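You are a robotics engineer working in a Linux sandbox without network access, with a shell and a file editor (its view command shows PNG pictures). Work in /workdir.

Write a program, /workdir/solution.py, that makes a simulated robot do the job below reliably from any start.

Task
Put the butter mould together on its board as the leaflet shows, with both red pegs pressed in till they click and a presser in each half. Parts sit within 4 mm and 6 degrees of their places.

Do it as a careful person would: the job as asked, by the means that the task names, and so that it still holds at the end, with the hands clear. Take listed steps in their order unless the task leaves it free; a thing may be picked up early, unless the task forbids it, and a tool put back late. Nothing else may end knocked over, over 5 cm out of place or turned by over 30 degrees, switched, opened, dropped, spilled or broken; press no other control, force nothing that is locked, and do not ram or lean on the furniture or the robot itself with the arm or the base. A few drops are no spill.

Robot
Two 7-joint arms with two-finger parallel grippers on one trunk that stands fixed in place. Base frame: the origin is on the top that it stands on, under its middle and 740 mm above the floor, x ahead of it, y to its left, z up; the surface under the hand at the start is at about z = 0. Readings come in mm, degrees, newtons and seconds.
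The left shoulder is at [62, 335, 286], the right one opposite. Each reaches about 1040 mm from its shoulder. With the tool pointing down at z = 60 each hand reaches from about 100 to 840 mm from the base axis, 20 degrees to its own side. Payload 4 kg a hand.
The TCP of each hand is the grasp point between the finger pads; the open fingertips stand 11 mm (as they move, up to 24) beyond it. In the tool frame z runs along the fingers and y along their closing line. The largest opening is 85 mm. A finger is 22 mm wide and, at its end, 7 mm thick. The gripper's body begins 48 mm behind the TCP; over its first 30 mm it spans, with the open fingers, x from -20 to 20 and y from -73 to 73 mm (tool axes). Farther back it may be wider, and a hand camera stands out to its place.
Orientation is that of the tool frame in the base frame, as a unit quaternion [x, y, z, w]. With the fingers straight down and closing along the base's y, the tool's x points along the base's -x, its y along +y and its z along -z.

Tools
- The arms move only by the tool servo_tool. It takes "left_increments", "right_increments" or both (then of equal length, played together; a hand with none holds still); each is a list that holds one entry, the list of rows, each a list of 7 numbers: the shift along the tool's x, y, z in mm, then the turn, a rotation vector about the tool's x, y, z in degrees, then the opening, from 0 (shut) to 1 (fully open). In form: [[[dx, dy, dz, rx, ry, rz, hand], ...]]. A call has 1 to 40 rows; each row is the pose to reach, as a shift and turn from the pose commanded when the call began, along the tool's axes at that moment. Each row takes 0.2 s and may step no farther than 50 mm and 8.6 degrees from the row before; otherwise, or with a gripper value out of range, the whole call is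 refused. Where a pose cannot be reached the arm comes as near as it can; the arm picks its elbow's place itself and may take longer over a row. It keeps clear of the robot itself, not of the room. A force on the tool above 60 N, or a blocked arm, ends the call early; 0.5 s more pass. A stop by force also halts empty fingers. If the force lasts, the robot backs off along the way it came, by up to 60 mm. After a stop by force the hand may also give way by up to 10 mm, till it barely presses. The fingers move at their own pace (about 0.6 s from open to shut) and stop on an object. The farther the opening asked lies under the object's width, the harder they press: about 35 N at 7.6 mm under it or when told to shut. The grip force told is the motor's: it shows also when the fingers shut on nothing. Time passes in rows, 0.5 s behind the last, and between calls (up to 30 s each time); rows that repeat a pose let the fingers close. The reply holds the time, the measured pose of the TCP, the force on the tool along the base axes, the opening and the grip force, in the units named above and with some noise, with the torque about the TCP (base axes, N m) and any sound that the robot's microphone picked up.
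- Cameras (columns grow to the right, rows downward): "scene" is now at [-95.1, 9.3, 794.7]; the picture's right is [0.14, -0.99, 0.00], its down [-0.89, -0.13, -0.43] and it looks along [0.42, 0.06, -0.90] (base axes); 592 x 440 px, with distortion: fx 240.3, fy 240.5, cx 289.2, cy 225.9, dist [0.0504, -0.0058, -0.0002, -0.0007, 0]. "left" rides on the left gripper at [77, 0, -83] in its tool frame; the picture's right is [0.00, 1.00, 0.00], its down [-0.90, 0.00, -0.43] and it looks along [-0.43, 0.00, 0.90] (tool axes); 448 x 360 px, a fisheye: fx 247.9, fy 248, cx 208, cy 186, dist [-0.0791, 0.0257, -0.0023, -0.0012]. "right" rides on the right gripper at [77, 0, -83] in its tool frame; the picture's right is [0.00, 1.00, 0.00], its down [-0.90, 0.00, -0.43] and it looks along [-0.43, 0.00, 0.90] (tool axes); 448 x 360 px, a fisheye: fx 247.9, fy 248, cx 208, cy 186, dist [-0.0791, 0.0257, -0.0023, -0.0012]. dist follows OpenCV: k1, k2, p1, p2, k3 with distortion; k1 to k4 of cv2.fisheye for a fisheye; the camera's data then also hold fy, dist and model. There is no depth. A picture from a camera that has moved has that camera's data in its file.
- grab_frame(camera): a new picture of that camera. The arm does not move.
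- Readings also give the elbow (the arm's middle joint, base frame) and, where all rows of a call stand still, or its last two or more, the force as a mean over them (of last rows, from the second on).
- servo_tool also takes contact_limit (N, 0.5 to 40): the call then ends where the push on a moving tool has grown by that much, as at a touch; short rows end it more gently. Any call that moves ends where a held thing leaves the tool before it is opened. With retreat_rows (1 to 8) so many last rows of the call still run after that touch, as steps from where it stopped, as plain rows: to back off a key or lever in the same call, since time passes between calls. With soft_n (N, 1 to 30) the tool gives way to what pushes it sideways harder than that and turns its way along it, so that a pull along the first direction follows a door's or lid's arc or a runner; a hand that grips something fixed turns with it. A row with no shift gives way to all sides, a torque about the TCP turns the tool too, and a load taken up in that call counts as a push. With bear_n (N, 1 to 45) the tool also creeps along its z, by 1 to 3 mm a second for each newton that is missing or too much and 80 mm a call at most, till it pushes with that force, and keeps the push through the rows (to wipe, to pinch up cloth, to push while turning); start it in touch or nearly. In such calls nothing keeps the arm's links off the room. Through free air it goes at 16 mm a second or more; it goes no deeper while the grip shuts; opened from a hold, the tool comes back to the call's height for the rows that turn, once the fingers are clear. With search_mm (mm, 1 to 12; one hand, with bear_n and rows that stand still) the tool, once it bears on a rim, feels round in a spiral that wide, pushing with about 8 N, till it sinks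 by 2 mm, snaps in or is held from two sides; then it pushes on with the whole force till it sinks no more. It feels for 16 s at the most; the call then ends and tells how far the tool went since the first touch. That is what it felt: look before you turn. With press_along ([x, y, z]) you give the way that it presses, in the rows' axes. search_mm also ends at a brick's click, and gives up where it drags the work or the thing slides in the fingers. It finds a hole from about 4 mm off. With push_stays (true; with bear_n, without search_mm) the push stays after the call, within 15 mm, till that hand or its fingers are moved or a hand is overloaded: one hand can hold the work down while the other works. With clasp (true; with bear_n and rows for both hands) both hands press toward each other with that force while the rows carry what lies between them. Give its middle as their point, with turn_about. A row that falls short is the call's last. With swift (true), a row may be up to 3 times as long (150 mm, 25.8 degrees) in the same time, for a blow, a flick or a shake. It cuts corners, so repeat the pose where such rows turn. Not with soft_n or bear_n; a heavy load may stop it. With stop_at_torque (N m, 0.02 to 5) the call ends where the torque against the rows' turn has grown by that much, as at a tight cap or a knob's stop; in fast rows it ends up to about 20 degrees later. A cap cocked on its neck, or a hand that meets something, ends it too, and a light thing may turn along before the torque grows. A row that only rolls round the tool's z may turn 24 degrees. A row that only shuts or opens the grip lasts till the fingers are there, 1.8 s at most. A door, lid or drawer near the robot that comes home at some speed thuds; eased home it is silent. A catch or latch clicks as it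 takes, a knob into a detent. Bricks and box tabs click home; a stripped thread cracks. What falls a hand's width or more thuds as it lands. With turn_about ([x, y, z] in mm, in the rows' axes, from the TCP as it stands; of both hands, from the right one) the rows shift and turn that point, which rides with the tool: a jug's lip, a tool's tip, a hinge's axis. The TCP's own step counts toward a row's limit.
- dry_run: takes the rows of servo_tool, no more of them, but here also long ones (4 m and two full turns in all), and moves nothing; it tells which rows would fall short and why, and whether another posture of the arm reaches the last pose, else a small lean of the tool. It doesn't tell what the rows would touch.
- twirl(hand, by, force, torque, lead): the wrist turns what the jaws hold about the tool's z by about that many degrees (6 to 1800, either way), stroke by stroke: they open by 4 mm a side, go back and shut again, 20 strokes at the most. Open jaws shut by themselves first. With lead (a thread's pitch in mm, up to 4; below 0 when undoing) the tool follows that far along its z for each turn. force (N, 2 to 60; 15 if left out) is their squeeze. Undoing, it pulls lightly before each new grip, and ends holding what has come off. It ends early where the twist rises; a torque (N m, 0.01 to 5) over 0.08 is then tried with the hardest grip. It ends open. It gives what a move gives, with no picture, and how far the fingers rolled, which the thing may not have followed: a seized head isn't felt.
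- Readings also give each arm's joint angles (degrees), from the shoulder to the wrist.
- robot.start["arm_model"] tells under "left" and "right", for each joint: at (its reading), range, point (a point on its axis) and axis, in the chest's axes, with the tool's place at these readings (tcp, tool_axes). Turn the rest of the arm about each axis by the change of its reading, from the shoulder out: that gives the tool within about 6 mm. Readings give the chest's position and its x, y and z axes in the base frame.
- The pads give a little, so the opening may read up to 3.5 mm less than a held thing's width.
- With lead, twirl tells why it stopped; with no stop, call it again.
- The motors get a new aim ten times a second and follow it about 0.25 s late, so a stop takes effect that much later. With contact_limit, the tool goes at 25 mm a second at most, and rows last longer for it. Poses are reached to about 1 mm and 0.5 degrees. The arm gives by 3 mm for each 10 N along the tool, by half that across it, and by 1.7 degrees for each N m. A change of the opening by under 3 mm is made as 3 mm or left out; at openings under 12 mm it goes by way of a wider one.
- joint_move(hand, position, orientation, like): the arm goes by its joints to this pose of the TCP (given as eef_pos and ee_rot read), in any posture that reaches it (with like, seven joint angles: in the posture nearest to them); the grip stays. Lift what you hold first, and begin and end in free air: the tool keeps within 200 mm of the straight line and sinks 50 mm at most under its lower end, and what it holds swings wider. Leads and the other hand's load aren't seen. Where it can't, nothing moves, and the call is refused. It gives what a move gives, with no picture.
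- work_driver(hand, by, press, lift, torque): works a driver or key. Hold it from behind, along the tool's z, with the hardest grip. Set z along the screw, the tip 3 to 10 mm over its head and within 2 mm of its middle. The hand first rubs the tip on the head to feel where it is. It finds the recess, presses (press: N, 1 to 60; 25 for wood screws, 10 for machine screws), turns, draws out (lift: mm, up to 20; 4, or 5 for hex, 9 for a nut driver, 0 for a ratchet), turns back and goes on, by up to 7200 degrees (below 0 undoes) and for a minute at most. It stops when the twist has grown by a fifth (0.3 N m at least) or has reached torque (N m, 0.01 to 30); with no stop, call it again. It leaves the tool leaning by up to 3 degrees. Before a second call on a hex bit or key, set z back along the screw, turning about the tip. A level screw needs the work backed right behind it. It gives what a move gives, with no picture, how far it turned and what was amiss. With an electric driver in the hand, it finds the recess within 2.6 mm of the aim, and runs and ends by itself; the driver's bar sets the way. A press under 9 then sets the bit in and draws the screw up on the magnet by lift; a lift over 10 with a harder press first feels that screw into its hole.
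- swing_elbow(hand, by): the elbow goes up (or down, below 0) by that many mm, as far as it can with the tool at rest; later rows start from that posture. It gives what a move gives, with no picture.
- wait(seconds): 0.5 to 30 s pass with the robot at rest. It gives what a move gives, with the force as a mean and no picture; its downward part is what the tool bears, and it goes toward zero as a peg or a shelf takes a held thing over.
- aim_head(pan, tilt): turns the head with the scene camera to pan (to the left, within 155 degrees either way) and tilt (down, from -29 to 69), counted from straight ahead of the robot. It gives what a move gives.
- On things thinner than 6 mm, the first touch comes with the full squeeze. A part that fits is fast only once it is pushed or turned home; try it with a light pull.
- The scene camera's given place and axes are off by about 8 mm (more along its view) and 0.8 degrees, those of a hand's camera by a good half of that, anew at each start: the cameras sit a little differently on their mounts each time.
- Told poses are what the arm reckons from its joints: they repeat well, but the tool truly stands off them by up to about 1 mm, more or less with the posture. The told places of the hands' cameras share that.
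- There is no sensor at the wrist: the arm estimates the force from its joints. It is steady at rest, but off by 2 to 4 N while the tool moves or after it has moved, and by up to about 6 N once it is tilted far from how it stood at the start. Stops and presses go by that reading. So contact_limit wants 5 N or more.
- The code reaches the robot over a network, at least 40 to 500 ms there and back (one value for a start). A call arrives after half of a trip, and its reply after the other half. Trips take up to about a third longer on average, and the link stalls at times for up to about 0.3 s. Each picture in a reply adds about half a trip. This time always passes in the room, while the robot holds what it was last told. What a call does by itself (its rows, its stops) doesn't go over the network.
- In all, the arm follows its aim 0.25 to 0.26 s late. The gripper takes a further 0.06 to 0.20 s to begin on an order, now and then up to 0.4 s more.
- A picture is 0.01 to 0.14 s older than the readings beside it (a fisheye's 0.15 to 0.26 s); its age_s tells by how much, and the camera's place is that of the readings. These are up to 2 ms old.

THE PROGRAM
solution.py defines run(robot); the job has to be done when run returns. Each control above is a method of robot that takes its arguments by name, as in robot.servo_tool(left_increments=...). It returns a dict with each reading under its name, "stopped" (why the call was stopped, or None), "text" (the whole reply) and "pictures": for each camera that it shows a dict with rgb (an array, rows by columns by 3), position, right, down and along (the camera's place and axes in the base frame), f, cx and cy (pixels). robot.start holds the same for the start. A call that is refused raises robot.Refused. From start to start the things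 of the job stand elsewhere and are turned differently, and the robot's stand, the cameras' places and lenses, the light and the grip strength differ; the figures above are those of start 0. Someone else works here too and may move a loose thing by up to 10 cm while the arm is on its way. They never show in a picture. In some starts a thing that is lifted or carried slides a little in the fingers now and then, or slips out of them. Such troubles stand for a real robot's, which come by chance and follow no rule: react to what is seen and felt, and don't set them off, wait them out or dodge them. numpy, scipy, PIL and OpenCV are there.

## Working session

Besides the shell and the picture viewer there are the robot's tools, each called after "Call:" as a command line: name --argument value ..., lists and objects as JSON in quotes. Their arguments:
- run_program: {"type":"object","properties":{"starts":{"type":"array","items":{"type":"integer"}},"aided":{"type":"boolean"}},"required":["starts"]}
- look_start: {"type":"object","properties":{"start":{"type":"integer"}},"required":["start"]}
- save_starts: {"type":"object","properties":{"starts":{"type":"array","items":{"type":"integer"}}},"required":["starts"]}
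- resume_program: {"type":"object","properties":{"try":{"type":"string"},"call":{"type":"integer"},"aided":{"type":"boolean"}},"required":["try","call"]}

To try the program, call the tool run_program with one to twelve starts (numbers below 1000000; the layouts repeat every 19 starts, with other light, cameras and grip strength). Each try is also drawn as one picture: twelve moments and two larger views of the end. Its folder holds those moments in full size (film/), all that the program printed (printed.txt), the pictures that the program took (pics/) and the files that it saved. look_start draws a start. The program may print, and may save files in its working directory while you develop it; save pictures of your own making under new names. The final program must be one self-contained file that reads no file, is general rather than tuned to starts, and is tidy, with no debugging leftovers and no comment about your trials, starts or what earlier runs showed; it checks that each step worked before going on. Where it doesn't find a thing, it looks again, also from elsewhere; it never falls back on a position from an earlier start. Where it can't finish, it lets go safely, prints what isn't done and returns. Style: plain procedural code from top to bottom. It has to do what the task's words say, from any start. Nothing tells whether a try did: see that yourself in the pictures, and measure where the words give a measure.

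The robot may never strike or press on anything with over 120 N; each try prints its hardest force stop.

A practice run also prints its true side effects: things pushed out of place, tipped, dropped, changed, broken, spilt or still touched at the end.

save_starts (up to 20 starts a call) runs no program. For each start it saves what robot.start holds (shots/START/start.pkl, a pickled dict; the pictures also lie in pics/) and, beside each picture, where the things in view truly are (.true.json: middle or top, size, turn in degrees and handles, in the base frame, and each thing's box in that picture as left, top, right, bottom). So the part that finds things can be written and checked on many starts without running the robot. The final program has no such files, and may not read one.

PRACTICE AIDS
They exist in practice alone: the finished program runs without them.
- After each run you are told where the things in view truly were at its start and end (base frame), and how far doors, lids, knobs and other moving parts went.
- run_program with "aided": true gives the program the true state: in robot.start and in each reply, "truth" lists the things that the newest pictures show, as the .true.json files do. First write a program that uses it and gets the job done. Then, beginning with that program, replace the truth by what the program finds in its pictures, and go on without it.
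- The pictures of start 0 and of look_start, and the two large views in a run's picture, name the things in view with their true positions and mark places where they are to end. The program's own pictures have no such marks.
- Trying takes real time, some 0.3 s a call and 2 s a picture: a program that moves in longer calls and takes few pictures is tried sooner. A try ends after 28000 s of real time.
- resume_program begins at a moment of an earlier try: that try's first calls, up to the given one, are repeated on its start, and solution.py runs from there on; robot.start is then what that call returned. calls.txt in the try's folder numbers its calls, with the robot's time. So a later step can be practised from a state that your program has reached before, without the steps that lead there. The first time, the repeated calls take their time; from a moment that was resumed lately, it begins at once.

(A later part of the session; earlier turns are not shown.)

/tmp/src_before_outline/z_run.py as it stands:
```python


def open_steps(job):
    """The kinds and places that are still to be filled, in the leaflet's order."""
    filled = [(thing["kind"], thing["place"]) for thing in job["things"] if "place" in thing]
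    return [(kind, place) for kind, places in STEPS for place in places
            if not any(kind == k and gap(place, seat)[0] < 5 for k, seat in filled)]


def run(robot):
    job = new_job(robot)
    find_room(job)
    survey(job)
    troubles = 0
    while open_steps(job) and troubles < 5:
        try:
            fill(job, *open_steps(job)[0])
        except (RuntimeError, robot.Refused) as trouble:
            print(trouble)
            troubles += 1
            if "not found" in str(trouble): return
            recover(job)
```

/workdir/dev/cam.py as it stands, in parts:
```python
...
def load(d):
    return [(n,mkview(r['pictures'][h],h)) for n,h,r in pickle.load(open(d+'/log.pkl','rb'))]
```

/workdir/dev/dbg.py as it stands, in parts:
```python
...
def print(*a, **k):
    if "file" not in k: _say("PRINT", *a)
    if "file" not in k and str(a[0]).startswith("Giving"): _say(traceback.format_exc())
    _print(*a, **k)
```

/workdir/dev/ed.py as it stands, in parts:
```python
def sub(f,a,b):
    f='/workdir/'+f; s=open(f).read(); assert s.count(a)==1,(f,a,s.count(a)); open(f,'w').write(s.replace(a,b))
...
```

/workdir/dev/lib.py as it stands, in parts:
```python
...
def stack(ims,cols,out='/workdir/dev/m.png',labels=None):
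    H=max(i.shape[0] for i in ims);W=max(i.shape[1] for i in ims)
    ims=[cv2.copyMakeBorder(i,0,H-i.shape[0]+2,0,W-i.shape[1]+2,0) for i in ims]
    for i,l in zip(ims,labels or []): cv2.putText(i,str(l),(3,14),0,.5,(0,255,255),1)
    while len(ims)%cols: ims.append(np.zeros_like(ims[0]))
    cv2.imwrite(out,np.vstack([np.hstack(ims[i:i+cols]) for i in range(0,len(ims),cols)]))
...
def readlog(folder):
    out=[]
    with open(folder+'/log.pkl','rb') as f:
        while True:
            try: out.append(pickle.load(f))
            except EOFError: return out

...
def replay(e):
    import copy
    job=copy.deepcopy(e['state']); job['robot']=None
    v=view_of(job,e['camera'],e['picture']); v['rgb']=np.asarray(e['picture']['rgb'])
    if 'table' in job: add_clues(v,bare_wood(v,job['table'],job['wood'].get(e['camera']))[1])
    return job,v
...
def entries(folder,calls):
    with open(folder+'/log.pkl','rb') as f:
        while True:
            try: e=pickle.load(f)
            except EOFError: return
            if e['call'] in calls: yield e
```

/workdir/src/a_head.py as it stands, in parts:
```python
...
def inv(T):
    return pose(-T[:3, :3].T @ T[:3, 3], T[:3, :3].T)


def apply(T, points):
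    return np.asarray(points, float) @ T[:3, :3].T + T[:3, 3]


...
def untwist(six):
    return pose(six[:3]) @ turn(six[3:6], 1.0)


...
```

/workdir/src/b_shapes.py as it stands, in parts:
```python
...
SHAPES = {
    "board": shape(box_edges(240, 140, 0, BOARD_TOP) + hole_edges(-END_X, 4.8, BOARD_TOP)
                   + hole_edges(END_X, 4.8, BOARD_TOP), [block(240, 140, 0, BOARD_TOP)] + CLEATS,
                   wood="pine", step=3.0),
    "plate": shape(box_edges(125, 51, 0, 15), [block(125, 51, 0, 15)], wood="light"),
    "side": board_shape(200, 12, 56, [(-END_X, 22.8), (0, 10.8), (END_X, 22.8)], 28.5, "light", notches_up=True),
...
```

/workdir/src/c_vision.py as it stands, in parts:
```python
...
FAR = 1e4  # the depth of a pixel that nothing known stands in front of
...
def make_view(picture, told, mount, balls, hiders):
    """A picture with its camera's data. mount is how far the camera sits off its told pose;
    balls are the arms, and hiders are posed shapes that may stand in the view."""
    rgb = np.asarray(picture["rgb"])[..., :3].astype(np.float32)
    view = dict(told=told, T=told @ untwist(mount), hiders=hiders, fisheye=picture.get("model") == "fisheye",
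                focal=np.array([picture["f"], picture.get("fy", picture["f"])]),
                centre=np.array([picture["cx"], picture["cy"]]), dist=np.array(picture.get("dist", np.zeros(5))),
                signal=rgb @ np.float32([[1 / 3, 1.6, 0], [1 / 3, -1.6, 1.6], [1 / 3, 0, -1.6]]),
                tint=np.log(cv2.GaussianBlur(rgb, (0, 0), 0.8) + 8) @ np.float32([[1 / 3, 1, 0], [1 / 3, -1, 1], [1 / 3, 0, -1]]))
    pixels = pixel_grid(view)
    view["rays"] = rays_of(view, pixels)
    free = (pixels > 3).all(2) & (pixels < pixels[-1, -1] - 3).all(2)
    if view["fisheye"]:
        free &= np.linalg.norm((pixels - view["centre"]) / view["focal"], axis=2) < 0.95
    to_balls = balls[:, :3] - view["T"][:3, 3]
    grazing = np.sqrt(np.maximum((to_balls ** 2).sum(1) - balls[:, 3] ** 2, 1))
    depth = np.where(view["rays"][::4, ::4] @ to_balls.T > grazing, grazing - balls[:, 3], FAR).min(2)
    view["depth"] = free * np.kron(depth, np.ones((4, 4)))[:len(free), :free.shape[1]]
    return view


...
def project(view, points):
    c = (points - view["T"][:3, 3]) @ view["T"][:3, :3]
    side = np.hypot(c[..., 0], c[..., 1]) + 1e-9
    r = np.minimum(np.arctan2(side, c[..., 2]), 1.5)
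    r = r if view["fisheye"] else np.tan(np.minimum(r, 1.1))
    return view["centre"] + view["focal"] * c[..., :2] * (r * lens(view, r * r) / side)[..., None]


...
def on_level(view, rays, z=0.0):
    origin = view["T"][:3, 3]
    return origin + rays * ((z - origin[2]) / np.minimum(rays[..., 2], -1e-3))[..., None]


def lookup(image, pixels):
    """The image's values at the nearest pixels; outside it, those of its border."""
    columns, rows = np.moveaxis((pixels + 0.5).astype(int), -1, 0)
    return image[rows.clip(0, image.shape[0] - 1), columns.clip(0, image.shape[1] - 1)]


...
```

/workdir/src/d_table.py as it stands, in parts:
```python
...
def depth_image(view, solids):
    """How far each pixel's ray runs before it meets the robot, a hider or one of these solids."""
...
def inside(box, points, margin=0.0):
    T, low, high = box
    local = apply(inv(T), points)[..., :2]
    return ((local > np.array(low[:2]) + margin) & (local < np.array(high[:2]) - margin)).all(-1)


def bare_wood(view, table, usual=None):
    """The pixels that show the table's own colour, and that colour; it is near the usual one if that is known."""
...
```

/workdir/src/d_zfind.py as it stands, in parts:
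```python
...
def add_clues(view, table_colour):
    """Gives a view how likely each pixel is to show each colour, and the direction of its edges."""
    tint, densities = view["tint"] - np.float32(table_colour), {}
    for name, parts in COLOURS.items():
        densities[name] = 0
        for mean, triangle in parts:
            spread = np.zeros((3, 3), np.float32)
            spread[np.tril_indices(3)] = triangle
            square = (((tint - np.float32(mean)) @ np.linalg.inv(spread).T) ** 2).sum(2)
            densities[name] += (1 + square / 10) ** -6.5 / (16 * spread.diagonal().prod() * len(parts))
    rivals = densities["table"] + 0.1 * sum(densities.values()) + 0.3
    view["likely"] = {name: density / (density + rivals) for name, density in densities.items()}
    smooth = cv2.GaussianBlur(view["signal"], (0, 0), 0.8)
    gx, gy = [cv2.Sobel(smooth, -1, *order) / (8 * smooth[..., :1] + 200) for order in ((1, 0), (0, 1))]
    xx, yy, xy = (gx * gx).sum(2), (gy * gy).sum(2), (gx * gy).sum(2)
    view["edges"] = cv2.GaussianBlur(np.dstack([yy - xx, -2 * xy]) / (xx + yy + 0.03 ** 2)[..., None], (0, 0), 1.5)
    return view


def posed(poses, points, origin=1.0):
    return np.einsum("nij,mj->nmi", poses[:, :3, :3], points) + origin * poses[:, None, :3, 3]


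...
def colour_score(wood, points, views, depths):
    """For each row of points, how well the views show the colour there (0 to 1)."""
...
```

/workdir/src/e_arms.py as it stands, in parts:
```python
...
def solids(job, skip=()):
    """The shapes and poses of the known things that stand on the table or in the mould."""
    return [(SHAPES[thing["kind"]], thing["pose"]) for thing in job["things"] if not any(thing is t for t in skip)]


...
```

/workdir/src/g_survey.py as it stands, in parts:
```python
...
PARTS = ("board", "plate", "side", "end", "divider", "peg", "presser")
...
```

```bash
cd /workdir; cat src/i_work.py src/z_run.py
```

```text
# ---------------------------------------------------------------- taking a part

def feel_to(job, hand, T, step=15.0, limit=8.0):
    """Moves till the tool touches something. Gives how far it stays short of T."""
    stopped = glide(job, hand, [T], step=step, contact_limit=limit)
    return gap(job["tool"][hand], T)[0] if stopped else 0.0


def holding(job, hand):
    return -5.0 < job["width"][hand] - job["held"][hand]["width"] < 3.0


def held_pose(job, hand):
    return job["tool"][hand] @ job["held"][hand]["in_hand"]


def held_grip(job, hand):
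    return dict(pose=inv(job["held"][hand]["in_hand"]), width=job["held"][hand]["width"])


def look_at_load(job, hand):
    """Takes a picture, and measures in it how the part sits in the fingers: as it did, slid down, or anyhow."""
    view, tool, others = look(job, hand), job["tool"][hand], solids(job)
    if not holding(job, hand):
        raise RuntimeError("the part is no longer in the fingers")
    kind, T, closing = job["held"][hand]["kind"], held_pose(job, hand), tool[:3, 1]
    along = unit(np.cross(closing, T[:3, 2] if abs(closing @ T[:3, 2]) < 0.7 else -tool[:3, 2]))
    frame = pose(tool[:3, 3], np.column_stack([along, closing, np.cross(along, closing)]))
    slack = np.array([8, 1, 8, 1.5, 8, {"presser": 15, "peg": 0}.get(kind, 1)])
    fit = lambda T, slack: fit_pose(alone(kind), T, [view], others, slack, axes=frame[:3, :3])
    fits = [fit(T, np.minimum(slack, limit)) for limit in ((0.5, 1, 0.5, 1, 0.15, 15), (0.3, 1, 8, 1, 0.15, 15), slack)]
    fits = [(T, quality + favour) for (T, quality), favour in zip(fits, (0.09, 0.05, 0.0))]
    if max(quality for _, quality in fits) < 0.72:
        slides = [frame @ pose((x, 0, z)) @ turn(Y, angle) @ inv(frame) @ T for x in range(-14, 15, 2)
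                  for z in range(-16, 9, 2) for angle in range(-24, 25, 3)]
        fits += [fit(T, slack) for T in best_poses(SHAPES[kind], np.array(slides), [view], [depth_image(view, others)], 4, 3.0)]
    T, quality = max(fits, key=lambda fit: fit[1])
    if quality < 0.45:
        raise RuntimeError(f"the {kind} isn't seen in the fingers")
    job["held"][hand]["in_hand"] = inv(tool) @ T
    view["hiders"].append((SHAPES[kind], T))
    return view


def come_down(job, plan, opening, anchor):
    """Brings the fingers down to a thing as planned, looking for the anchor (the thing, or the board
    that it sits on) on the way. Gives how far a touch stops them short of their place."""
    thing, hand, grip = plan["thing"], plan["hand"], plan["grip"]
    planned, up = thing["pose"], way_up(plan["over"])
    top = apply(planned, SHAPES[thing["kind"]]["points"])[:, 2].max()
    travel(job, hand, plan["over"], plan["above"], opening, [plan["below"]])
    for height in (top + 15 - lowest(posed_balls(hand_balls(opening), planned @ grip["pose"]))[0], 0.0):
        if not relocate(job, anchor, [look(job, hand)]):
            job["doubted"].append(anchor)
            raise RuntimeError(f"the {anchor['kind']} isn't where it was")
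        if not near(planned, thing["pose"], 7, 5):
            raise RuntimeError(f"the {anchor['kind']} has been moved")
        tool = thing["pose"] @ grip["pose"]
        feel_to(job, hand, shifted(tool, (job["aim"][hand][2, 3] - tool[2, 3] - 6) * up))
        short = feel_to(job, hand, shifted(tool, height * up))
        if short > 3:
            return short + height
    return short


def take(job, plan):
    """Grips a thing as planned and lifts it."""
    thing, hand, grip = plan["thing"], plan["hand"], plan["grip"]
    if come_down(job, plan, grip["width"] + SPARE, thing) > 3:
        job["doubted"].append(thing)
        raise RuntimeError(f"the fingers met something on their way to the {thing['kind']}")
    set_opening(job, hand, 0.0)
    forget(job, thing)
    job["held"][hand] = dict(kind=thing["kind"], in_hand=inv(grip["pose"]), width=grip["width"])
    if not holding(job, hand):
        raise RuntimeError(f"the fingers didn't get hold of the {thing['kind']}")
    lift(job, hand)
    look_at_load(job, hand)


def lift(job, hand):
    """Raises the hand till all that it carries is over the things on the table. After a press it takes two moves."""
    for _ in range(2):
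        aim = job["aim"][hand]
        rise, up = SAFE_HEIGHT + 3 - lowest(posed_balls(riding_balls(job, hand), aim))[0], way_up(aim)
        if rise > 3:
            up = Z if job["held"][hand] or np.linalg.norm(up) > 2 else up
            glide(job, hand, [shifted(aim, rise * share * up) for share in (0.1, 0.25, 1)], step=max(rise / 5, 5), leeway=30.0)


def let_go(job, hand, T):
    """Opens the fingers a little and rises. The part should stay at T, which is in doubt till it is seen."""
    thing, width = dict(kind=job["held"][hand]["kind"], pose=T), job["held"][hand]["width"]
    job["held"][hand] = None
    job["things"].append(thing)
    job["doubted"].append(thing)
    set_opening(job, hand, width + SPARE)
    lift(job, hand)
    return thing


def hand_over(job, giver, seconds):
    """The other hand takes the part over in the air with one of these grips. False if none will do."""
    taker, kind = other(giver), job["held"][giver]["kind"]
    for second in beside(held_grip(job, giver), seconds)[:8]:
        place = meeting(job, {giver: held_grip(job, giver), taker: second})
        if place:
            break
    else:
        return False
    T, goals = place
    travel(job, giver, T @ held_grip(job, giver)["pose"], goals[giver][0], beyond=[goals[giver][1]])
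    look_at_load(job, giver)
    tool = held_pose(job, giver) @ second["pose"]
    travel(job, taker, tool @ pose(-DRAWN_BACK * Z), goals[taker][1], second["width"] + 2 * SPARE, may_park=False)
    look_at_load(job, giver)
    tool = held_pose(job, giver) @ second["pose"]
    feel_to(job, taker, tool @ pose(-35 * Z))
    if feel_to(job, taker, tool) < 4:
        set_opening(job, taker, 0.0)
        job["held"][taker] = dict(kind=kind, in_hand=inv(second["pose"]), width=second["width"])
    taken = job["held"][taker] and holding(job, taker)
    leaver = giver if taken else taker
    width, job["held"][leaver] = (job["held"][leaver] or second)["width"], None
    set_opening(job, leaver, width + SPARE)
    glide(job, leaver, [job["aim"][leaver] @ pose(-DRAWN_BACK * Z)], step=15.0)
    if not taken:
        raise RuntimeError(f"the {taker} hand didn't get hold of the {kind}")
    look_at_load(job, taker)
    return True


def come_over(job, hand, targets):
    """Carries the held part over the target that is easiest to come to, and gives that one; None if there is none."""
    way = delivery(job, hand, job["held"][hand]["kind"], targets, held_grip(job, hand))
    if "target" in way:
        travel(job, hand, way["over"], way["above"], beyond=[way["below"]])
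    return way.get("target")


def carry(job, hand, wanted):
    """The tool's pose that puts the held part at the wanted pose."""
    return wanted @ inv(held_pose(job, hand)) @ job["aim"][hand]


def put_down(job, hand, rest, onward=None):
    """Lays the held part on a clear place of the table, turned about the upright from the pose rest;
    with onward, only so that it can be brought from there to one of those targets. False if it can't."""
    kind = job["held"][hand]["kind"]
    rest = pose(-apply(rest, SHAPES[kind]["middle"]) * (1, 1, 0) - apply(rest, SHAPES[kind]["points"])[:, 2].min() * Z) @ rest
    for T in [flat(*spot, yaw) @ rest for spot in free_spots(job, kind) for yaw in range(0, 360, 90)]:
        if "target" in delivery(job, hand, kind, [T], held_grip(job, hand)) \
                and (onward is None or "hand" in direct_plan(job, dict(kind=kind, pose=T), onward)):
            come_over(job, hand, [T])
            feel_to(job, hand, shifted(carry(job, hand, T), 20 * Z))
            feel_to(job, hand, shifted(carry(job, hand, T), -10 * Z), step=3.0, limit=6.0)
            let_go(job, hand, T)
            return True
    return False


def lay_aside(job, hand):
    """Frees a hand: its part goes to a clear place, upright or as it is held, else gently down where it is."""
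    if not (put_down(job, hand, np.eye(4)) or put_down(job, hand, held_pose(job, hand))):
        height = lowest(posed_balls(riding_balls(job, hand), job["aim"][hand]))[0]
        feel_to(job, hand, shifted(job["aim"][hand], -(height + 10) * Z), step=5.0, limit=6.0)
        let_go(job, hand, held_pose(job, hand))


# ---------------------------------------------------------------- setting it in

GIVE = 0.24  # a little less than the arm yields for each newton, so that easing off never pulls
# A part that stays more than this over its seat stands on something.
STUCK = {"plate": 4.5, "side": 3.5, "end": 4.5, "divider": 4.5, "peg": PEG_SHAFT - 12, "presser": 5.0}


def line_up(job, hand, place):
    """Brings the held part to just over the way into its place. Gives its seat on the board, None if out of reach."""
    board, kind = board_of(job), job["held"][hand]["kind"]
    for _ in range(4):
        planned = board["pose"]
        target = come_over(job, hand, [planned @ place @ S for S in symmetries(kind)])
        if target is None:
            return None
        seat = inv(planned) @ target
        for height in (22.0, 8.0, 6.0, 6.0, 6.0):
            if not relocate(job, board, [look_at_load(job, hand)]):
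                job["doubted"].append(board)
                raise RuntimeError("the board isn't where it was")
            if not near(planned, board["pose"], 8, 5):
                break
            wanted = shifted(board["pose"] @ seat, (ENTRY[kind] + height) * Z)
            off = twist(inv(wanted) @ held_pose(job, hand))
            if height < 8 and np.hypot(*off[:2]) < 1.5 and np.linalg.norm(off[3:]) < 1.5:
                return seat
            if feel_to(job, hand, carry(job, hand, wanted)) > 3:
                break
        lift(job, hand)
    job["doubted"].append(board)
    raise RuntimeError(f"the {kind} can't be lined up with its place")


def press_down(job, hand, forces, aside=np.zeros(3), **options):
    """Bears straight down with one force after the other till something clicks, and eases off."""
    clicks = job["clicks"]
    for force in forces:
        if job["clicks"] == clicks:
            down = (job["aim"][hand][:3, :3].T @ -Z).tolist()
            glide(job, hand, [shifted(job["aim"][hand], aside)], step=1.0, rest=9, bear_n=force, press_along=down, **options)
            job["aim"][hand] = shifted(job["tool"][hand], -GIVE * job["force"][hand][2] * Z)
    glide(job, hand, [job["tool"][hand]], step=5.0, leeway=30.0)


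def set_in(job, hand, seat):
    """Lowers the lined-up part into its seat. Gives how far it stays over it."""
    board, kind = board_of(job), job["held"][hand]["kind"]
    target = board["pose"] @ seat
    home, over = carry(job, hand, target), lambda: held_pose(job, hand)[2, 3] - target[2, 3]
    outward = 2.0 * unit(board["pose"][:3, :2] @ seat[:2, 3]) * (kind == "side")
    way = [outward + (over() - 3) * Z, outward + 12.5 * Z, 10 * Z] if outward.any() else [(over() - 3) * Z]
    glide(job, hand, [shifted(home, shift) for shift in way + [-7 * Z]], step=3.0, contact_limit=7.0)
    if over() > 1.5:
        press_down(job, hand, [13])
    for slide in (2.5, -5.0):
        if kind == "side" and over() > 1.6:  # one end stands on a cleat
            press_down(job, hand, [10], slide * target[:3, 0])
    if over() > STUCK[kind]:
        press_down(job, hand, [13], search_mm=4)
    if kind == "peg" and over() < STUCK[kind]:
        press_down(job, hand, [20, 25, 25, 30])
    return over()


def press_peg(job, peg):
    """Presses a peg that stands in its hole home with the shut fingertips."""
    board, clicks = board_of(job), job["clicks"]
    plan = best_plan(job, peg, pressing_grips())
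    if "hand" not in plan:
        raise RuntimeError("no hand can press the peg")
    hand, home = plan["hand"], flat(*peg["place"][:2, 3], WALL_TOP - PEG_SHAFT, yaw_of(peg["place"]))
    if not come_down(job, plan, 0.0, board):
        feel_to(job, hand, board["pose"] @ home @ plan["grip"]["pose"], step=3.0)
    press_down(job, hand, [20, 26, 32, 38, 45, 45])
    over = (job["tool"][hand] @ inv(plan["grip"]["pose"]))[2, 3] - (board["pose"] @ home)[2, 3]
    if job["clicks"] == clicks and abs(over) > 2.5:
        job["doubted"].append(peg)
        raise RuntimeError("the peg didn't click")
    peg.update(place=home, pose=board["pose"] @ home, locked=True)
    lift(job, hand)


def fill(job, kind, place):
    """One attempt to bring a part of this kind into its place, or at least nearer to that."""
    board, hand = board_of(job), next((hand for hand in HANDS if job["held"][hand]), None)
    if hand and (job["held"][hand]["kind"] != kind or rider_at(job, kind, place)):
        return lay_aside(job, hand)
    if rider_at(job, kind, place):
        return press_peg(job, rider_at(job, kind, place))
    targets = [board["pose"] @ place @ S for S in symmetries(kind)]
    if hand is None:
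        loose = [thing for thing in of_kind(job, kind) if "place" not in thing]
        plan = min([direct_plan(job, thing, targets) for thing in loose], key=cost_of)
        if "hand" not in plan:
            plan = min([fallen_plan(job, thing, targets) for thing in loose], key=cost_of)
        if "hand" not in plan:
            job["doubted"] += loose
            raise RuntimeError(f"no hand can take the {kind}")
        hand = plan["hand"]
        take(job, plan)
    seat = line_up(job, hand, place)
    if seat is None:
        seconds = takers(job, other(hand), kind, targets)
        if not (hand_over(job, hand, [grip for grip in seconds if grip["cost"] < ROUNDABOUT])
                or (kind != "peg" and put_down(job, hand, np.eye(4), targets)) or hand_over(job, hand, seconds)):
            raise RuntimeError(f"the {kind} can't be brought to its place")
        return
    clicks, over = job["clicks"], set_in(job, hand, seat)
    if over > STUCK[kind]:
        job["doubted"].append(board)
        raise RuntimeError(f"the {kind} doesn't go in")
    locked = kind != "peg" or job["clicks"] > clicks
    seat = seat if locked else shifted(seat, max(over, 4.0) * Z)
    thing = let_go(job, hand, board["pose"] @ seat)
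    view = look(job, hand)
    if not (relocate(job, board, [view]) and is_seated(job, thing, seat, [view])):
        raise RuntimeError(f"the {kind} isn't seen in its seat")
    job["doubted"].pop()
    thing.update(place=seat, pose=board["pose"] @ seat, locked=locked)


# ---------------------------------------------------------------- the whole job

ATTEMPTS = 14  # for one step


def open_steps(job):
    """The kinds and places that are still to be done, in the leaflet's order."""
    return [(kind, place) for kind, places in STEPS for place in places
            if not (rider_at(job, kind, place) or {}).get("locked")]


def recover(job, unload=False):
    """After a mishap: a hand that has lost its part notes where, both go up and, with unload, lay their parts aside."""
    for hand in HANDS:
        job["aim"][hand] = job["tool"][hand]
        if job["held"][hand] and not holding(job, hand):
            job["doubted"].append(dict(kind=job["held"][hand]["kind"], pose=held_pose(job, hand)))
            job["held"][hand] = None
            if job["width"][hand] > 3:
                set_opening(job, hand, job["width"][hand] + SPARE)
        lift(job, hand)
        if job["held"][hand] and unload:
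            lay_aside(job, hand)


def work_on(job):
    """Finds what isn't known, and attempts the next step. True once the whole mould has been looked over."""
    while job["doubted"]:
        look_again(job, job["doubted"][-1])
        job["doubted"].pop()
    if any(missing(job, kind) for kind in PARTS):
        survey(job)
    if not open_steps(job):
        look_again(job, board_of(job))
        return not open_steps(job)
    fill(job, *open_steps(job)[0])
    return False


def assemble(job):
    """Works on till the mould is whole, or till one step has failed too often."""
    fewest, attempts, mishap = len(open_steps(job)), 0, False
    while attempts < ATTEMPTS:
        try:
            if mishap:
                recover(job, unload=attempts % 5 == 4)
            mishap = False
            if work_on(job):
                return
        except (RuntimeError, job["robot"].Refused) as trouble:
            print(f"Trouble: {trouble}.")
            mishap = True
        attempts = 0 if len(open_steps(job)) < fewest else attempts + 1
        fewest = min(fewest, len(open_steps(job)))
    raise TimeoutError("too many attempts have failed")


def run(robot):
    job = new_job(robot)
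    try:
        find_room(job)
        assemble(job)
        return print("The mould is together.")
    except (LookupError, TimeoutError, robot.Refused) as reason:
        print(f"Giving up: {reason}.")
    for _ in range(3 * ("room" in job)):
        try:
            recover(job, unload=True)
            break
        except (RuntimeError, robot.Refused) as trouble:
            print(f"Trouble in letting go: {trouble}.")
    print("Not done:", ", ".join(kind for kind, _ in open_steps(job)) or "the last check")
```

```bash
cd /workdir; ls dev; cat dev/lib.py dev/t20.py dev/dbg.py dev/build.sh dev/bd.sh dev/brief.sh dev/tr.sh dev/ed.py
```

```text
base.py
bd.sh
brief.sh
build.sh
cal0.py
cam.py
collect.py
collect_drops.py
colours.pkl
dbg.py
drops.py
dump.py
ed.py
fix0.pkl
k0.py
kin.py
lib.py
m.png
m1.png
m1.py
m2.png
m2.py
m3.py
m4.py
meas.py
mont.py
mounts.pkl
ov.py
ov0.png
ov1.png
ov2.png
ov3.png
show.py
t1.py
t10.py
t11.py
t12.py
t13.py
t14.py
t15.py
t16.py
t17.py
t18.py
t19.py
t2.py
t20.py
t21.py
t22.py
t23.py
t24.py
t25.py
t26.py
t27.py
t3.py
t4.py
t5.py
t6.py
t7.py
t8.py
t9.py
tr.sh
z.py
import glob,pickle,json,sys,time
for _f in sorted(glob.glob('/workdir/src/[a-y]*_*.py')): exec(compile(open(_f).read(),_f,'exec'))
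np.set_printoptions(precision=2,suppress=True,linewidth=200)
CAMT=pose((77,0,-83),Rotation.from_matrix(np.column_stack([(0,1,0),(-.902,0,-.4316),(-.4316,0,.902)])).as_matrix())
def draw(view,items,others=[],sc=2,crop=None,grip=False,gain=1.0):
    im=cv2.resize(np.ascontiguousarray(view['rgb'][:,:,::-1]),None,fx=sc,fy=sc,interpolation=cv2.INTER_CUBIC)
    if gain!=1: im=(255*(im/255)**(1/gain)).astype(np.uint8)
    allp=[]
    if grip:
        uv=np.stack(np.meshgrid(np.arange(448),np.arange(360)),-1).reshape(-1,2).astype(float)
        f,T=view['hiders'][0]; m=np.isfinite(ray_entries(f,T,view['T'][:3,3],rays_of(view,uv))).reshape(360,448)
        m=cv2.resize(m.astype(np.uint8),None,fx=sc,fy=sc,interpolation=cv2.INTER_NEAREST); im[cv2.morphologyEx(m,cv2.MORPH_GRADIENT,np.ones((2,2)))>0]=(255,0,255)
    for k,(pieces,T) in enumerate(items):
        oth=others+[(f,TT@P) for j,(pc,TT) in enumerate(items) if j!=k for f,P in pc]
        e=visible_edges(view,pieces,T,oth)
        if len(e['points'])<1: continue
        off,cl=nearest_edges(view,e,1)
        for p,o,c,cr in zip(e['pixels'],off,cl,e['crowded']):
            col=(255,200,0) if cr else (0,255,0) if abs(o)<1.2 and c>.3 else (0,0,255)
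            q=((p+.5)*sc-.5); cv2.circle(im,(int(round(q[0]*16)),int(round(q[1]*16))),12,col,-1,cv2.LINE_AA,4)
        allp.append(e['pixels'])
    if crop and allp:
        a=np.vstack(allp); c=((a.min(0)+a.max(0))/2*sc).astype(int); im=cv2.copyMakeBorder(im,crop,crop,crop,crop,0)[c[1]+crop//2:c[1]+crop//2+crop,c[0]+crop//2:c[0]+crop//2+crop]
    return im
def stack(ims,cols,out='/workdir/dev/m.png',labels=None):
    H=max(i.shape[0] for i in ims);W=max(i.shape[1] for i in ims)
    ims=[cv2.copyMakeBorder(i,0,H-i.shape[0]+2,0,W-i.shape[1]+2,0) for i in ims]
    for i,l in zip(ims,labels or []): cv2.putText(i,str(l),(3,14),0,.5,(0,255,255),1)
    while len(ims)%cols: ims.append(np.zeros_like(ims[0]))
    cv2.imwrite(out,np.vstack([np.hstack(ims[i:i+cols]) for i in range(0,len(ims),cols)]))
def one(k): return [(SHAPES[k],np.eye(4))]
def readlog(folder):
    out=[]
    with open(folder+'/log.pkl','rb') as f:
        while True:
            try: out.append(pickle.load(f))
            except EOFError: return out

class _R: pass
def job_for(start):
    r=_R(); r.start=pickle.load(open(f'/workdir/shots/{start%19}/start.pkl','rb')); return new_job(r)
def logview(job,e,mount=None):
    job['joints']=dict(e['joints']); c=e['camera']
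    if c!='scene': job['tool'][c]=e['tool']; job['width'][c]=e['width']
    if mount is not None: job['mount'][c]=mount
    v=view_of(job,c,e['picture']); v['rgb']=np.asarray(e['picture']['rgb']); v['tool']=e['tool']; return v
KIND={"mould board":"board","carved plate":"plate","long side board":"side","thick end board":"end","thin divider":"divider","locking peg":"peg","butter presser":"presser","draining rack":"rack","peg block":"block","leaflet":"leaflet","cream crock":"crock","butter crock":"jar"}
def truths(lists):
    out={}
    for L in lists:
        for t in L or []:
            out[(t['name'],tuple(t['centre']))]=(KIND[t['name']],flat(*t['centre'][:2],t['foot_top_z'][0],t['yaw']))
    return list(out.values())
SURVEYS=sorted(glob.glob('/workdir/runs/00[67]_start*'))
def start_of(f): return int(f.split('start')[-1])
def truth_job(s):
    job=job_for(s); find_room(job)
    ls=[json.load(open(f))['things'] for f in glob.glob(f'/workdir/shots/{s%19}/pics/*.true.json')]
    for f in SURVEYS:
        if start_of(f)%19==s%19: ls+=[e['truth'] for e in readlog(f)]
    for k,T in truths(ls):
        if k!='leaflet': job['things'].append(dict(kind='crock' if k=='jar' else k,pose=T))
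    return job
def replay(e):
    import copy
    job=copy.deepcopy(e['state']); job['robot']=None
    v=view_of(job,e['camera'],e['picture']); v['rgb']=np.asarray(e['picture']['rgb'])
    if 'table' in job: add_clues(v,bare_wood(v,job['table'],job['wood'].get(e['camera']))[1])
    return job,v
def items_of(job):
    it=[(one(t['kind']),t['pose']) for t in job['things']]
    return it+[(one(t['kind']),job['tool'][h]@t['in_hand']) for h,t in job['held'].items() if t]
def entries(folder,calls):
    with open(folder+'/log.pkl','rb') as f:
        while True:
            try: e=pickle.load(f)
            except EOFError: return
            if e['call'] in calls: yield e
exec(open('/workdir/dev/lib.py').read())
for s in map(int,sys.argv[1:]):
    job=truth_job(s); board=of_kind(job,'board')
    if not board: print(s,'no board'); continue
    board=board[0]; out=[]
    for kind,places in STEPS:
        for place in places:
            targets=[board['pose']@place@S for S in symmetries(kind)]
            cands=[t for t in of_kind(job,kind) if 'place' not in t]
            if not cands: out.append(kind+':?'); continue
            t=time.time(); p=min([direct_plan(job,c,targets) for c in cands],key=cost_of); tag=''
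            if p['cost']==np.inf: p=min([fallen_plan(job,c,targets) for c in cands],key=cost_of); tag='*'
            both=''.join(h[0] for h in HANDS if any(delivery(job,h,kind,targets,g,cands)['cost']<np.inf for g in seating_grips(kind)))
            th=p.get('thing',cands[0]); th.update(place=place,pose=board['pose']@place)
            out.append(f"{kind[:3]}{tag}:{p.get('hand','-')[0]}{p['cost']:.0f}({both})")
    print(s,board['pose'][:2,3],' '.join(out),flush=True)


# ---- development hooks
import pickle, time, traceback, re
np.set_printoptions(precision=1, suppress=True, linewidth=200)
_N = [0, 0]
def _say(*a):
    with open("trace.txt", "a") as f:
        print(f"[{_N[1]}]", *a, file=f)
def _state(job):
    cp = lambda t: t and {k: (v.copy() if hasattr(v, "copy") else v) for k, v in t.items()}
    return dict(things=[cp(t) for t in job["things"]], held={h: cp(t) for h, t in job["held"].items()},
                **{k: (dict(job[k]) if isinstance(job[k], dict) else job[k]) for k in ("tool", "joints", "width", "mount", "wood", "camera", "opening", "aim", "table", "room", "clicks", "doubted", "arms", "force") if k in job})
_DROP = dict(left=None, right=None)  # mm still to go till the fingers open
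def _dropping(spy, kw):
    h = "left" if "left_increments" in kw else "right"; held = spy.job["held"][h]
    if _DROP[h] is None or not held or "bear_n" in kw: return None
    rows = [list(r) for r in kw[h + "_increments"][0]]
    run = np.cumsum(np.linalg.norm(np.diff(np.vstack([np.zeros(3), np.array(rows)[:, :3]]), axis=0), axis=1))
    if run[-1] < _DROP[h]:
        _DROP[h] -= run[-1]; return None
    k = int(np.argmax(run >= _DROP[h])); rows = (rows + [rows[-1]] * 2)[:min(k + 2, 40)]; rows = [list(r) for r in rows]
    for r in rows[max(len(rows) - 3, 0):]: r[6] = (held["width"] + 5) / 85
    spy._r.servo_tool(**{h + "_increments": [rows]}); _N[1] += 1
    reply = spy._r.servo_tool(**{h + "_increments": [[[0.0] * 7] * 3]})
    _DROP[h] = None; reply["stopped"] = "the held thing left the tool (dev)"; return reply
class _Spy:
    def __init__(self, robot): self._r = robot; self.start = robot.start; self.Refused = robot.Refused; self.job = None
    def __getattr__(self, name):
        def call(**kw):
            reply = _dropping(self, kw) if name == "servo_tool" else None
            reply = reply or getattr(self._r, name)(**kw); _N[1] += 1
            if name == "grab_frame":
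                c = kw["camera"]; st = [f.name for f in traceback.extract_stack()][-5:-1]
                with open("log.pkl", "ab") as f:
                    pickle.dump(dict(camera=c, picture=reply["pictures"][c], state=_state(self.job), truth=reply.get("truth"), stack=st, call=_N[1]), f)
                _say(f"pic {_N[0]} {c} {'/'.join(st[-3:])}"); _N[0] += 1
            elif name != "dry_run":
                extra = {k: v for k, v in kw.items() if "incre" not in k and k not in ("position", "orientation", "like", "press_along")}
                h = "left" if "left_increments" in kw or kw.get("hand") == "left" else "right"
                snd = [l for l in reply["text"].split("\n") if re.search("sound|click|thud|hear", l)]
                if reply["stopped"] or snd or "bear_n" in kw or name != "servo_tool":
                    _say(name, h, extra, "STOP:", (reply["stopped"] or "")[:60], "pos", np.array(reply[h + "_eef_pos"]), "F", np.array(reply[h + "_ft_force"]), "w", round(reply[h + "_width"], 1), snd)
                if "search_mm" in kw: _say("   text:", [l for l in reply["text"].split("\n") if not re.match("left_|right_|chest|head|time", l)])
            elif "short" in reply["text"]: _say("dry:", reply["text"][:200])
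            return reply
        return call
def _wrap(name, show):
    inner = globals()[name]
    def outer(*a, **k):
        t = time.time(); r = inner(*a, **k); _say(name, show(r, *a, **k), f"({time.time() - t:.1f}s)"); return r
    globals()[name] = outer
_new_job = new_job
def new_job(robot):
    spy = _Spy(robot); spy.job = _new_job(spy); return spy.job
_Q = []
_fit = fit_pose
def fit_pose(*a, **k):
    r = _fit(*a, **k); _Q.append(round(float(r[1]), 2)); return r
def _qs():
    q = list(_Q); _Q.clear(); return q[-6:]
_xy = lambda T: np.r_[T[:3, 3], yaw_of(T), np.degrees(np.arccos(np.clip(T[2, 2], -1, 1)))]
_wrap("find_mount", lambda r, *a: r)
_wrap("survey", lambda r, job, *a, **k: (_qs() and "") or " ".join(f"{t['kind']}{_xy(t['pose']).round()}" for t in job["things"]))
_wrap("relocate", lambda r, job, thing, *a, **k: f"{thing['kind']} {r} {_xy(thing['pose'])} q{_qs()}")
_wrap("look_at_load", lambda r, job, hand: f"w{job['width'][hand]:.1f} {twist(DOWN @ job['held'][hand]['in_hand'] @ (np.eye(4) if job['held'][hand]['in_hand'][1, 1] > 0 else turn(Z, 180)))} q{_qs()}")
_plan = lambda r, job, thing, *a: f"{thing['kind']} " + (f"{r['hand']} tilt {np.degrees(np.arccos(min(1, -r['over'][2, 2]))):.0f} cost {r['cost']:.0f} w{r['grip']['width']} at {r['grip']['pose'][:3, 3]}" if "hand" in r else "none")
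_wrap("direct_plan", _plan)
_wrap("fallen_plan", _plan)
_wrap("meeting", lambda r, job, grips: r and f"{_xy(r[0])} " + " ".join(f"{h} at {g['pose'][:3, 3]} z {(r[0] @ g['pose'])[:3, 2].round(2)}" for h, g in grips.items()))
_wrap("find_fallen", lambda r, job, kind, *a: f"{kind} {r} {sorted(_Q)[::-1][:4]} {(_qs() and '') or ''} {np.r_[apply(job['things'][-1]['pose'], SHAPES[kind]['middle']), job['things'][-1]['pose'][2, :3]].round(2) if r else ''} {'seated' if r and 'place' in job['things'][-1] else ''}")
_wrap("press_down", lambda r, job, hand, *a, **k: f"eased: z {job['tool'][hand][2, 3]:.1f} F {job['force'][hand]}")
_wrap("set_in", lambda r, *a: f"over {r:.1f}")
_wrap("is_seated", lambda r, job, thing, seat, *a: f"{thing['kind']} {r} q{_qs()} {twist(inv(of_kind(job, 'board')[0]['pose'] @ seat) @ _LAST[0])}")
_LAST = [None]
_fit2 = fit_pose
def fit_pose(*a, **k):
    r = _fit2(*a, **k); _LAST[0] = r[0]; return r
_carry = carry
def carry(job, hand, wanted):
    _say("   off", twist(inv(wanted) @ job["tool"][hand] @ job["held"][hand]["in_hand"])); return _carry(job, hand, wanted)
_print = print
def print(*a, **k):
    if "file" not in k: _say("PRINT", *a)
    if "file" not in k and str(a[0]).startswith("Giving"): _say(traceback.format_exc())
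    _print(*a, **k)
cd /workdir && cat src/[a-z]*_*.py dev/dbg.py > solution.py && python3 -c "import solution" && rm -rf __pycache__ && wc -l solution.py
# bd.sh seed span chance: build with deliberate drops
sh /workdir/dev/build.sh; cat /workdir/dev/drops.py >> /workdir/solution.py; echo "SEED, SPAN, CHANCE = $1, $2, $3" >> /workdir/solution.py
# brief.sh runprefix: what went wrong and how it was handled
for d in /workdir/runs/$1*; do echo "== $(basename $d)  over: $(grep set_in $d/trace.txt | awk '{printf "%s ", $4}')"
grep -E "PRINT|DROP|is_seated.*False|relocate.*False|search_mm|thud|find_fallen|fallen_plan|meeting|Error|${2:-zzzz}" $d/trace.txt | grep -v "PRINT.*left the tool" | sed 's/servo_tool //; s/; the commanded.*//; s/stopped in row \([0-9]*\) ([a-z]* hand): the held thing left the tool/slip r\1/' | cut -c1-${3:-150}; done
# tr.sh run pattern: brief trace
grep -E "${2:-find_mount|survey |PRINT|set_in|is_seated|bear_n|False|joint_move|dry|thud|click}" /workdir/runs/$1*/trace.txt | cut -c1-${3:-200}
def sub(f,a,b):
    f='/workdir/'+f; s=open(f).read(); assert s.count(a)==1,(f,a,s.count(a)); open(f,'w').write(s.replace(a,b))
def fn(f,name,new):
    """replace a top-level function"""
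    import re
    f='/workdir/'+f; s=open(f).read()
    m=re.search(r'^def '+name+r'\(.*?(?=^\S|\Z)',s[:],re.S|re.M)
    assert m,(f,name)
    # extend over the def line itself
    i=s.index('def '+name+'('); j=i+4
    m=re.search(r'\n\n\n(?=\S)|\n\n(?=# ---)|\Z',s[j:]); j+=m.start()
    rest=s[j:]
    open(f,'w').write(s[:i]+new.strip('\n')+(rest if rest else '\n')) if new.strip() else open(f,'w').write(s[:i]+rest.lstrip('\n'))
```

```bash
cd /workdir; cat dev/t27.py; cat dev/drops.py; ls runs | tail -30; ls shots | head -50
```

```text
exec(open('/workdir/dev/lib.py').read())
ims=[]
for run,calls in (('021_start12',(40,)),('021_start15',(82,206)),('021_start10',(260,326))):
  for e in entries('/workdir/runs/'+run,calls):
    job,v=replay(e); ims.append(draw(v,items_of(job),sc=1.25,gain=1.15)); print(run,e['call'],e['stack'])
    if run=='021_start12':
        th=of_kind(job,'plate')[0]; pts=apply(th['pose'],SHAPES['plate']['body']); u=project(v,pts)
        usual=bare_wood(v,job['table'],job['wood'].get(e['camera']))[1]
        print(usual,job['wood'],np.median(lookup(v['tint'],u)-usual,axis=0),lookup(v['likely']['light'],u).mean())
stack(ims,3)


_take, _DONE, _RNG = take, set(), []
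def take(job, plan):
    s = job["robot"].start
    if not _RNG: _RNG.append(np.random.default_rng(SEED + int(abs(s["left_eef_pos"][0] * 1000 + s["right_eef_pos"][1] * 77))))
    rng, key = _RNG[0], len(open_steps(job))
    _DROP.update(left=None, right=None)
    if key not in _DONE and rng.random() < CHANCE.get(plan["thing"]["kind"], 0.5):
        _DROP[plan["hand"]] = rng.uniform(*SPAN); _say("DROP", plan["thing"]["kind"], round(_DROP[plan["hand"]]))
    _DONE.add(key)
    return _take(job, plan)
012_start7
013_start2
013_start7
014_start7
015_start2
015_start5
016_start0
016_start3
016_start8
017_start0
017_start8
018_start0
018_start1
018_start3
018_start4
019_start1
020_start3
020_start5
020_start6
020_start7
021_start10
021_start11
021_start12
021_start13
021_start14
021_start15
021_start16
021_start17
021_start18
021_start9
0
1
10
11
12
13
14
15
16
17
18
2
3
4
5
6
7
8
9
```

```bash
cd /workdir; cat > dev/t28.py <<'EOF'
exec(open('/workdir/dev/lib.py').read())
# colour scores of things as the program believed them, in close views
import collections
for run in sys.argv[1:]:
  for folder in sorted(glob.glob('/workdir/runs/'+run+'*')):
    res=collections.defaultdict(list); clip=[]
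    with open(folder+'/log.pkl','rb') as f:
      while True:
        try: e=pickle.load(f)
        except EOFError: break
        if 'come_down' not in e['stack']: continue
        job,v=replay(e)
        tab=(depth_image(v,solids(job))==FAR)&inside(job['table'],on_level(v,v['rays']),10)
        clip.append((v['rgb'][tab].max(1)>=250).mean())
        tool=job['tool'][e['camera']]
        th=min([t for t in job['things'] if t['kind'] in PARTS and t['kind']!='board'],key=lambda t:np.linalg.norm((t['pose']-tool)[:2,3]))
        form=SHAPES[th['kind']]
        c=colour_score(form['wood'],posed(th['pose'][None],form['body']),[v],[depth_image(v,solids(job,[th]))])[0]
        u=project(v,apply(th['pose'],form['body']))
        res[th['kind']].append((round(float(c),2),round(float((lookup(v['rgb'],u).max(1)>=250).mean()),1)))
    print(folder[-12:],'tableclip %.2f'%max(clip),' '.join(f"{k}:{min(x)}" for k,x in res.items()),flush=True)
EOF
python3 dev/t28.py 020 021 018
```

```text
s/020_start3 tableclip 0.00 plate:(0.7, 0.0) side:(0.77, 0.0) end:(0.64, 0.0) divider:(0.71, 0.0) peg:(0.76, 0.0) presser:(0.79, 0.0)
s/020_start5 tableclip 0.00 plate:(0.8, 0.0) side:(0.83, 0.0) end:(0.69, 0.0) divider:(0.83, 0.0) peg:(0.6, 0.0) presser:(0.75, 0.0)
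s/020_start6 tableclip 0.00 plate:(0.82, 0.0) side:(0.84, 0.0) end:(0.75, 0.0) divider:(0.85, 0.0) peg:(0.65, 0.0) presser:(0.16, 0.0)
s/020_start7 tableclip 0.00 plate:(0.82, 0.0) side:(0.82, 0.0) end:(0.7, 0.0) divider:(0.81, 0.0) peg:(0.69, 0.0) presser:(0.81, 0.0)
/021_start10 tableclip 0.00 plate:(0.79, 0.0) side:(0.76, 0.0) end:(0.6, 0.0) divider:(0.75, 0.0) peg:(0.64, 0.0) presser:(0.06, 0.0)
/021_start11 tableclip 0.01 plate:(0.62, 0.2) side:(0.84, 0.0) end:(0.55, 0.0) divider:(0.84, 0.0) peg:(0.68, 0.0) presser:(0.8, 0.0)
/021_start12 tableclip 0.75 plate:(0.0, 1.0)
/021_start13 tableclip 0.00 plate:(0.69, 0.0) side:(0.83, 0.0) end:(0.69, 0.0) divider:(0.85, 0.0) peg:(0.67, 0.0) presser:(0.76, 0.0)
/021_start14 tableclip 0.00 plate:(0.81, 0.0) side:(0.8, 0.0) end:(0.67, 0.0) divider:(0.83, 0.0) peg:(0.67, 0.0) presser:(0.65, 0.0)
/021_start15 tableclip 0.00 plate:(0.73, 0.0) side:(0.72, 0.0) end:(0.56, 0.0)
/021_start16 tableclip 0.00 plate:(0.83, 0.0) side:(0.78, 0.0) end:(0.67, 0.0) divider:(0.82, 0.0) peg:(0.73, 0.0) presser:(0.8, 0.0)
/021_start17 tableclip 0.00 plate:(0.65, 0.0) side:(0.84, 0.0) end:(0.72, 0.0) divider:(0.74, 0.0) peg:(0.75, 0.0) presser:(0.84, 0.0)
/021_start18 tableclip 0.00 plate:(0.57, 0.0) side:(0.65, 0.0) end:(0.74, 0.0) divider:(0.86, 0.0) peg:(0.65, 0.0) presser:(0.78, 0.0)
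s/021_start9 tableclip 0.07 plate:(0.68, 0.7) side:(0.82, 0.1) end:(0.53, 0.0) divider:(0.86, 0.0) peg:(0.6, 0.0) presser:(0.79, 0.0)Traceback (most recent call last):
  File "/workdir/dev/t28.py", line 7, in <module>
    with open(folder+'/log.pkl','rb') as f:
         ~~~~^^^^^^^^^^^^^^^^^^^^^^^^
FileNotFoundError: [Errno 2] No such file or directory: '/workdir/runs/018_start0/log.pkl'
```

```bash
cd /workdir; cat > dev/t29.py <<'EOF'
exec(open('/workdir/dev/lib.py').read())
ims=[];lab=[]
for e in readlog('/workdir/runs/021_start12')[:16]:
    job,v=replay(e); ims.append(np.ascontiguousarray(v['rgb'][::2,::2,::-1])); lab.append(f"{e['call']} {e['camera'][0]} {v['rgb'].mean():.0f}")
    print(e['call'],e['stack'][-2:],v['rgb'].mean((0,1)),(v['rgb'].max(2)>=250).mean(), bare_wood(v,job['table'],job['wood'].get(e['camera']))[1],job['wood'].get(e['camera']))
stack(ims,6,labels=lab)
EOF
python3 dev/t29.py
```

```text
3 ['visit_station', 'look'] [152.83 136.6  119.55] 0.003825644841269841 [5.14 0.13 0.15] None
6 ['visit_station', 'look'] [124.93 109.3   94.67] 0.0 [4.97 0.14 0.15] None
9 ['visit_station', 'look'] [131.5  116.31 102.96] 0.0 [5.   0.14 0.15] None
12 ['visit_station', 'look'] [171.58 153.79 135.63] 0.2714595734126984 [5.25 0.18 0.2 ] None
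15 ['visit_station', 'look'] [161.4  139.19 120.32] 0.0976438492063492 [5.12 0.19 0.2 ] None
18 ['visit_station', 'look'] [178.9  161.89 144.6 ] 0.31941344246031744 [5.3  0.18 0.2 ] None
21 ['visit_station', 'look'] [141.9  131.29 120.44] 0.0001984126984126984 [5.09 0.12 0.14] None
24 ['visit_station', 'look'] [150.24 138.31 125.92] 0.014347718253968253 [5.08 0.12 0.14] None
27 ['visit_station', 'look'] [127.06 118.66 108.24] 0.0 [4.96 0.12 0.14] None
30 ['visit_station', 'look'] [149.47 131.38 114.81] 0.10185391865079366 [5.11 0.19 0.2 ] None
33 ['visit_station', 'look'] [136.02 114.91  98.6 ] 0.08192584325396825 [4.94 0.19 0.2 ] None
37 ['visit_station', 'look'] [162.73 144.26 125.99] 0.1956907242063492 [5.17 0.19 0.2 ] None
40 ['come_down', 'look'] [192.22 177.88 152.83] 0.5496775793650793 [5.31 0.17 0.2 ] [5.15 0.19 0.2 ]
43 ['visit_station', 'look'] [196.19 182.59 159.87] 0.5609871031746032 [5.31 0.17 0.2 ] [5.15 0.19 0.2 ]
49 ['visit_station', 'look'] [188.51 169.59 147.85] 0.34321676587301586 [5.3  0.17 0.19] [5.15 0.19 0.2 ]
54 ['visit_station', 'look'] [143.98 131.96 117.64] 0.0 [5.06 0.12 0.14] [5.04 0.13 0.14]
```

View /workdir/dev/m.png

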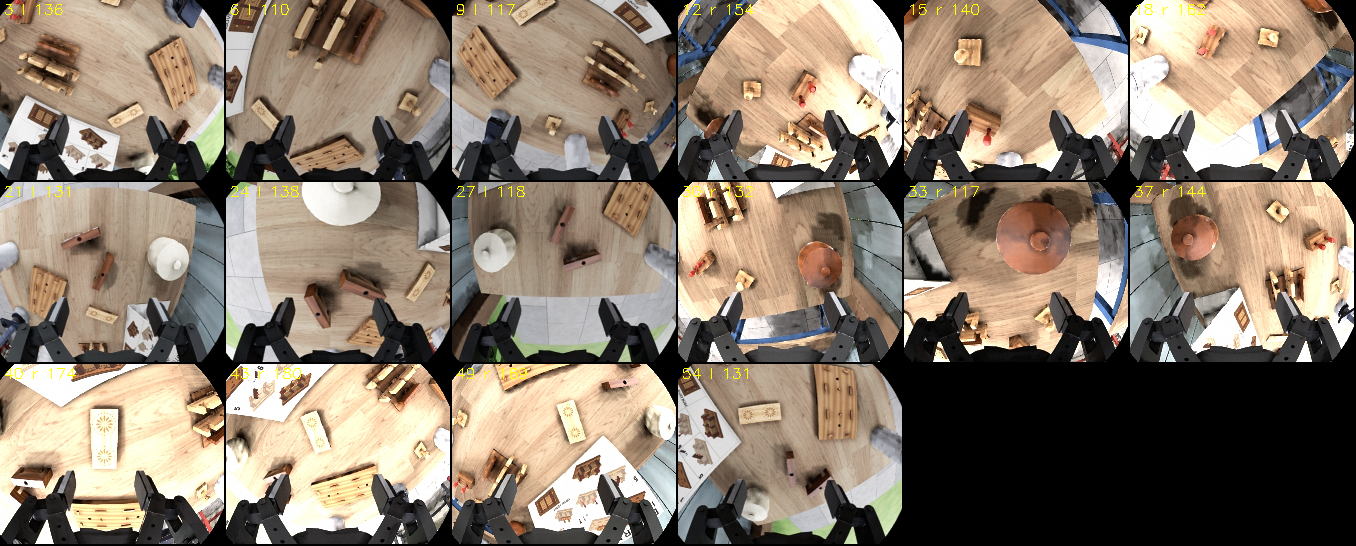

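```bash
cd /workdir; cat > /tmp/e1.py <<'EOF'
exec(open('/workdir/dev/ed.py').read())
sub('src/c_vision.py','''    rgb = np.asarray(picture["rgb"])[..., :3].astype(np.float32)
    view = dict(told=told, T=told @ untwist(mount), hiders=hiders, fisheye=picture.get("model") == "fisheye",
                focal=np.array([picture["f"], picture.get("fy", picture["f"])]),
                centre=np.array([picture["cx"], picture["cy"]]), dist=np.array(picture.get("dist", np.zeros(5))),
                signal=rgb @ np.float32([[1 / 3, 1.6, 0], [1 / 3, -1.6, 1.6], [1 / 3, 0, -1.6]]),
                tint=np.log(cv2.GaussianBlur(rgb, (0, 0), 0.8) + 8) @ np.float32([[1 / 3, 1, 0], [1 / 3, -1, 1], [1 / 3, 0, -1]]))
''','''    rgb = np.asarray(picture["rgb"])[..., :3].astype(np.float32)
    smooth, opposed = cv2.GaussianBlur(rgb, (0, 0), 0.8), np.float32([[1 / 3, 1, 0], [1 / 3, -1, 1], [1 / 3, 0, -1]])
    view = dict(told=told, T=told @ untwist(mount), hiders=hiders, fisheye=picture.get("model") == "fisheye",
                focal=np.array([picture["f"], picture.get("fy", picture["f"])]),
                centre=np.array([picture["cx"], picture["cy"]]), dist=np.array(picture.get("dist", np.zeros(5))),
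                signal=rgb @ opposed * np.float32([1, 1.6, 1.6]), tint=np.log(smooth + 8) @ opposed, clipped=smooth > 246)
''')
sub('src/d_zfind.py','''            square = (((tint - np.float32(mean)) @ np.linalg.inv(spread).T) ** 2).sum(2)
''','''            off = tint - np.float32(mean)
            off[view["clipped"][..., 0] & (off[..., 1] < 0), 1] = 0  # clipped red may be any redder
            square = ((off @ np.linalg.inv(spread).T) ** 2).sum(2)
''')
sub('src/d_zfind.py','''    smooth = cv2.GaussianBlur(view["signal"], (0, 0), 0.8)
''','''    for name in ("light", "pine", "paper"):  # a washed-out pixel speaks against no pale colour
        view["likely"][name] = np.maximum(view["likely"][name], np.float32(0.5) * view["clipped"][..., 1])
    smooth = cv2.GaussianBlur(view["signal"], (0, 0), 0.8)
''')
EOF
python3 /tmp/e1.py; cat > dev/t29.py <<'EOF'
exec(open('/workdir/dev/lib.py').read())
ims=[];lab=[]
for e in entries('/workdir/runs/021_start12',(12,40,43)):
    job,v=replay(e); ims.append(np.ascontiguousarray(v['rgb'][:,:,::-1])); lab.append(f"{e['call']}")
    for k in ('light','pine','dark'):
        ims.append(cv2.cvtColor((v['likely'][k]*255).astype(np.uint8),cv2.COLOR_GRAY2BGR)); lab.append(k)
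stack(ims,4,labels=lab)
EOF
python3 dev/t29.py; python3 dev/t28.py 021_start12 021_start9 021_start11
```

```text
/021_start12 tableclip 0.75 plate:(0.39, 0.8)
s/021_start9 tableclip 0.07 plate:(0.48, 0.7) side:(0.7, 0.1) end:(0.53, 0.0) divider:(0.86, 0.0) peg:(0.6, 0.0) presser:(0.79, 0.0)
/021_start11 tableclip 0.01 plate:(0.58, 0.2) side:(0.84, 0.0) end:(0.55, 0.0) divider:(0.84, 0.0) peg:(0.68, 0.0) presser:(0.8, 0.0)
```

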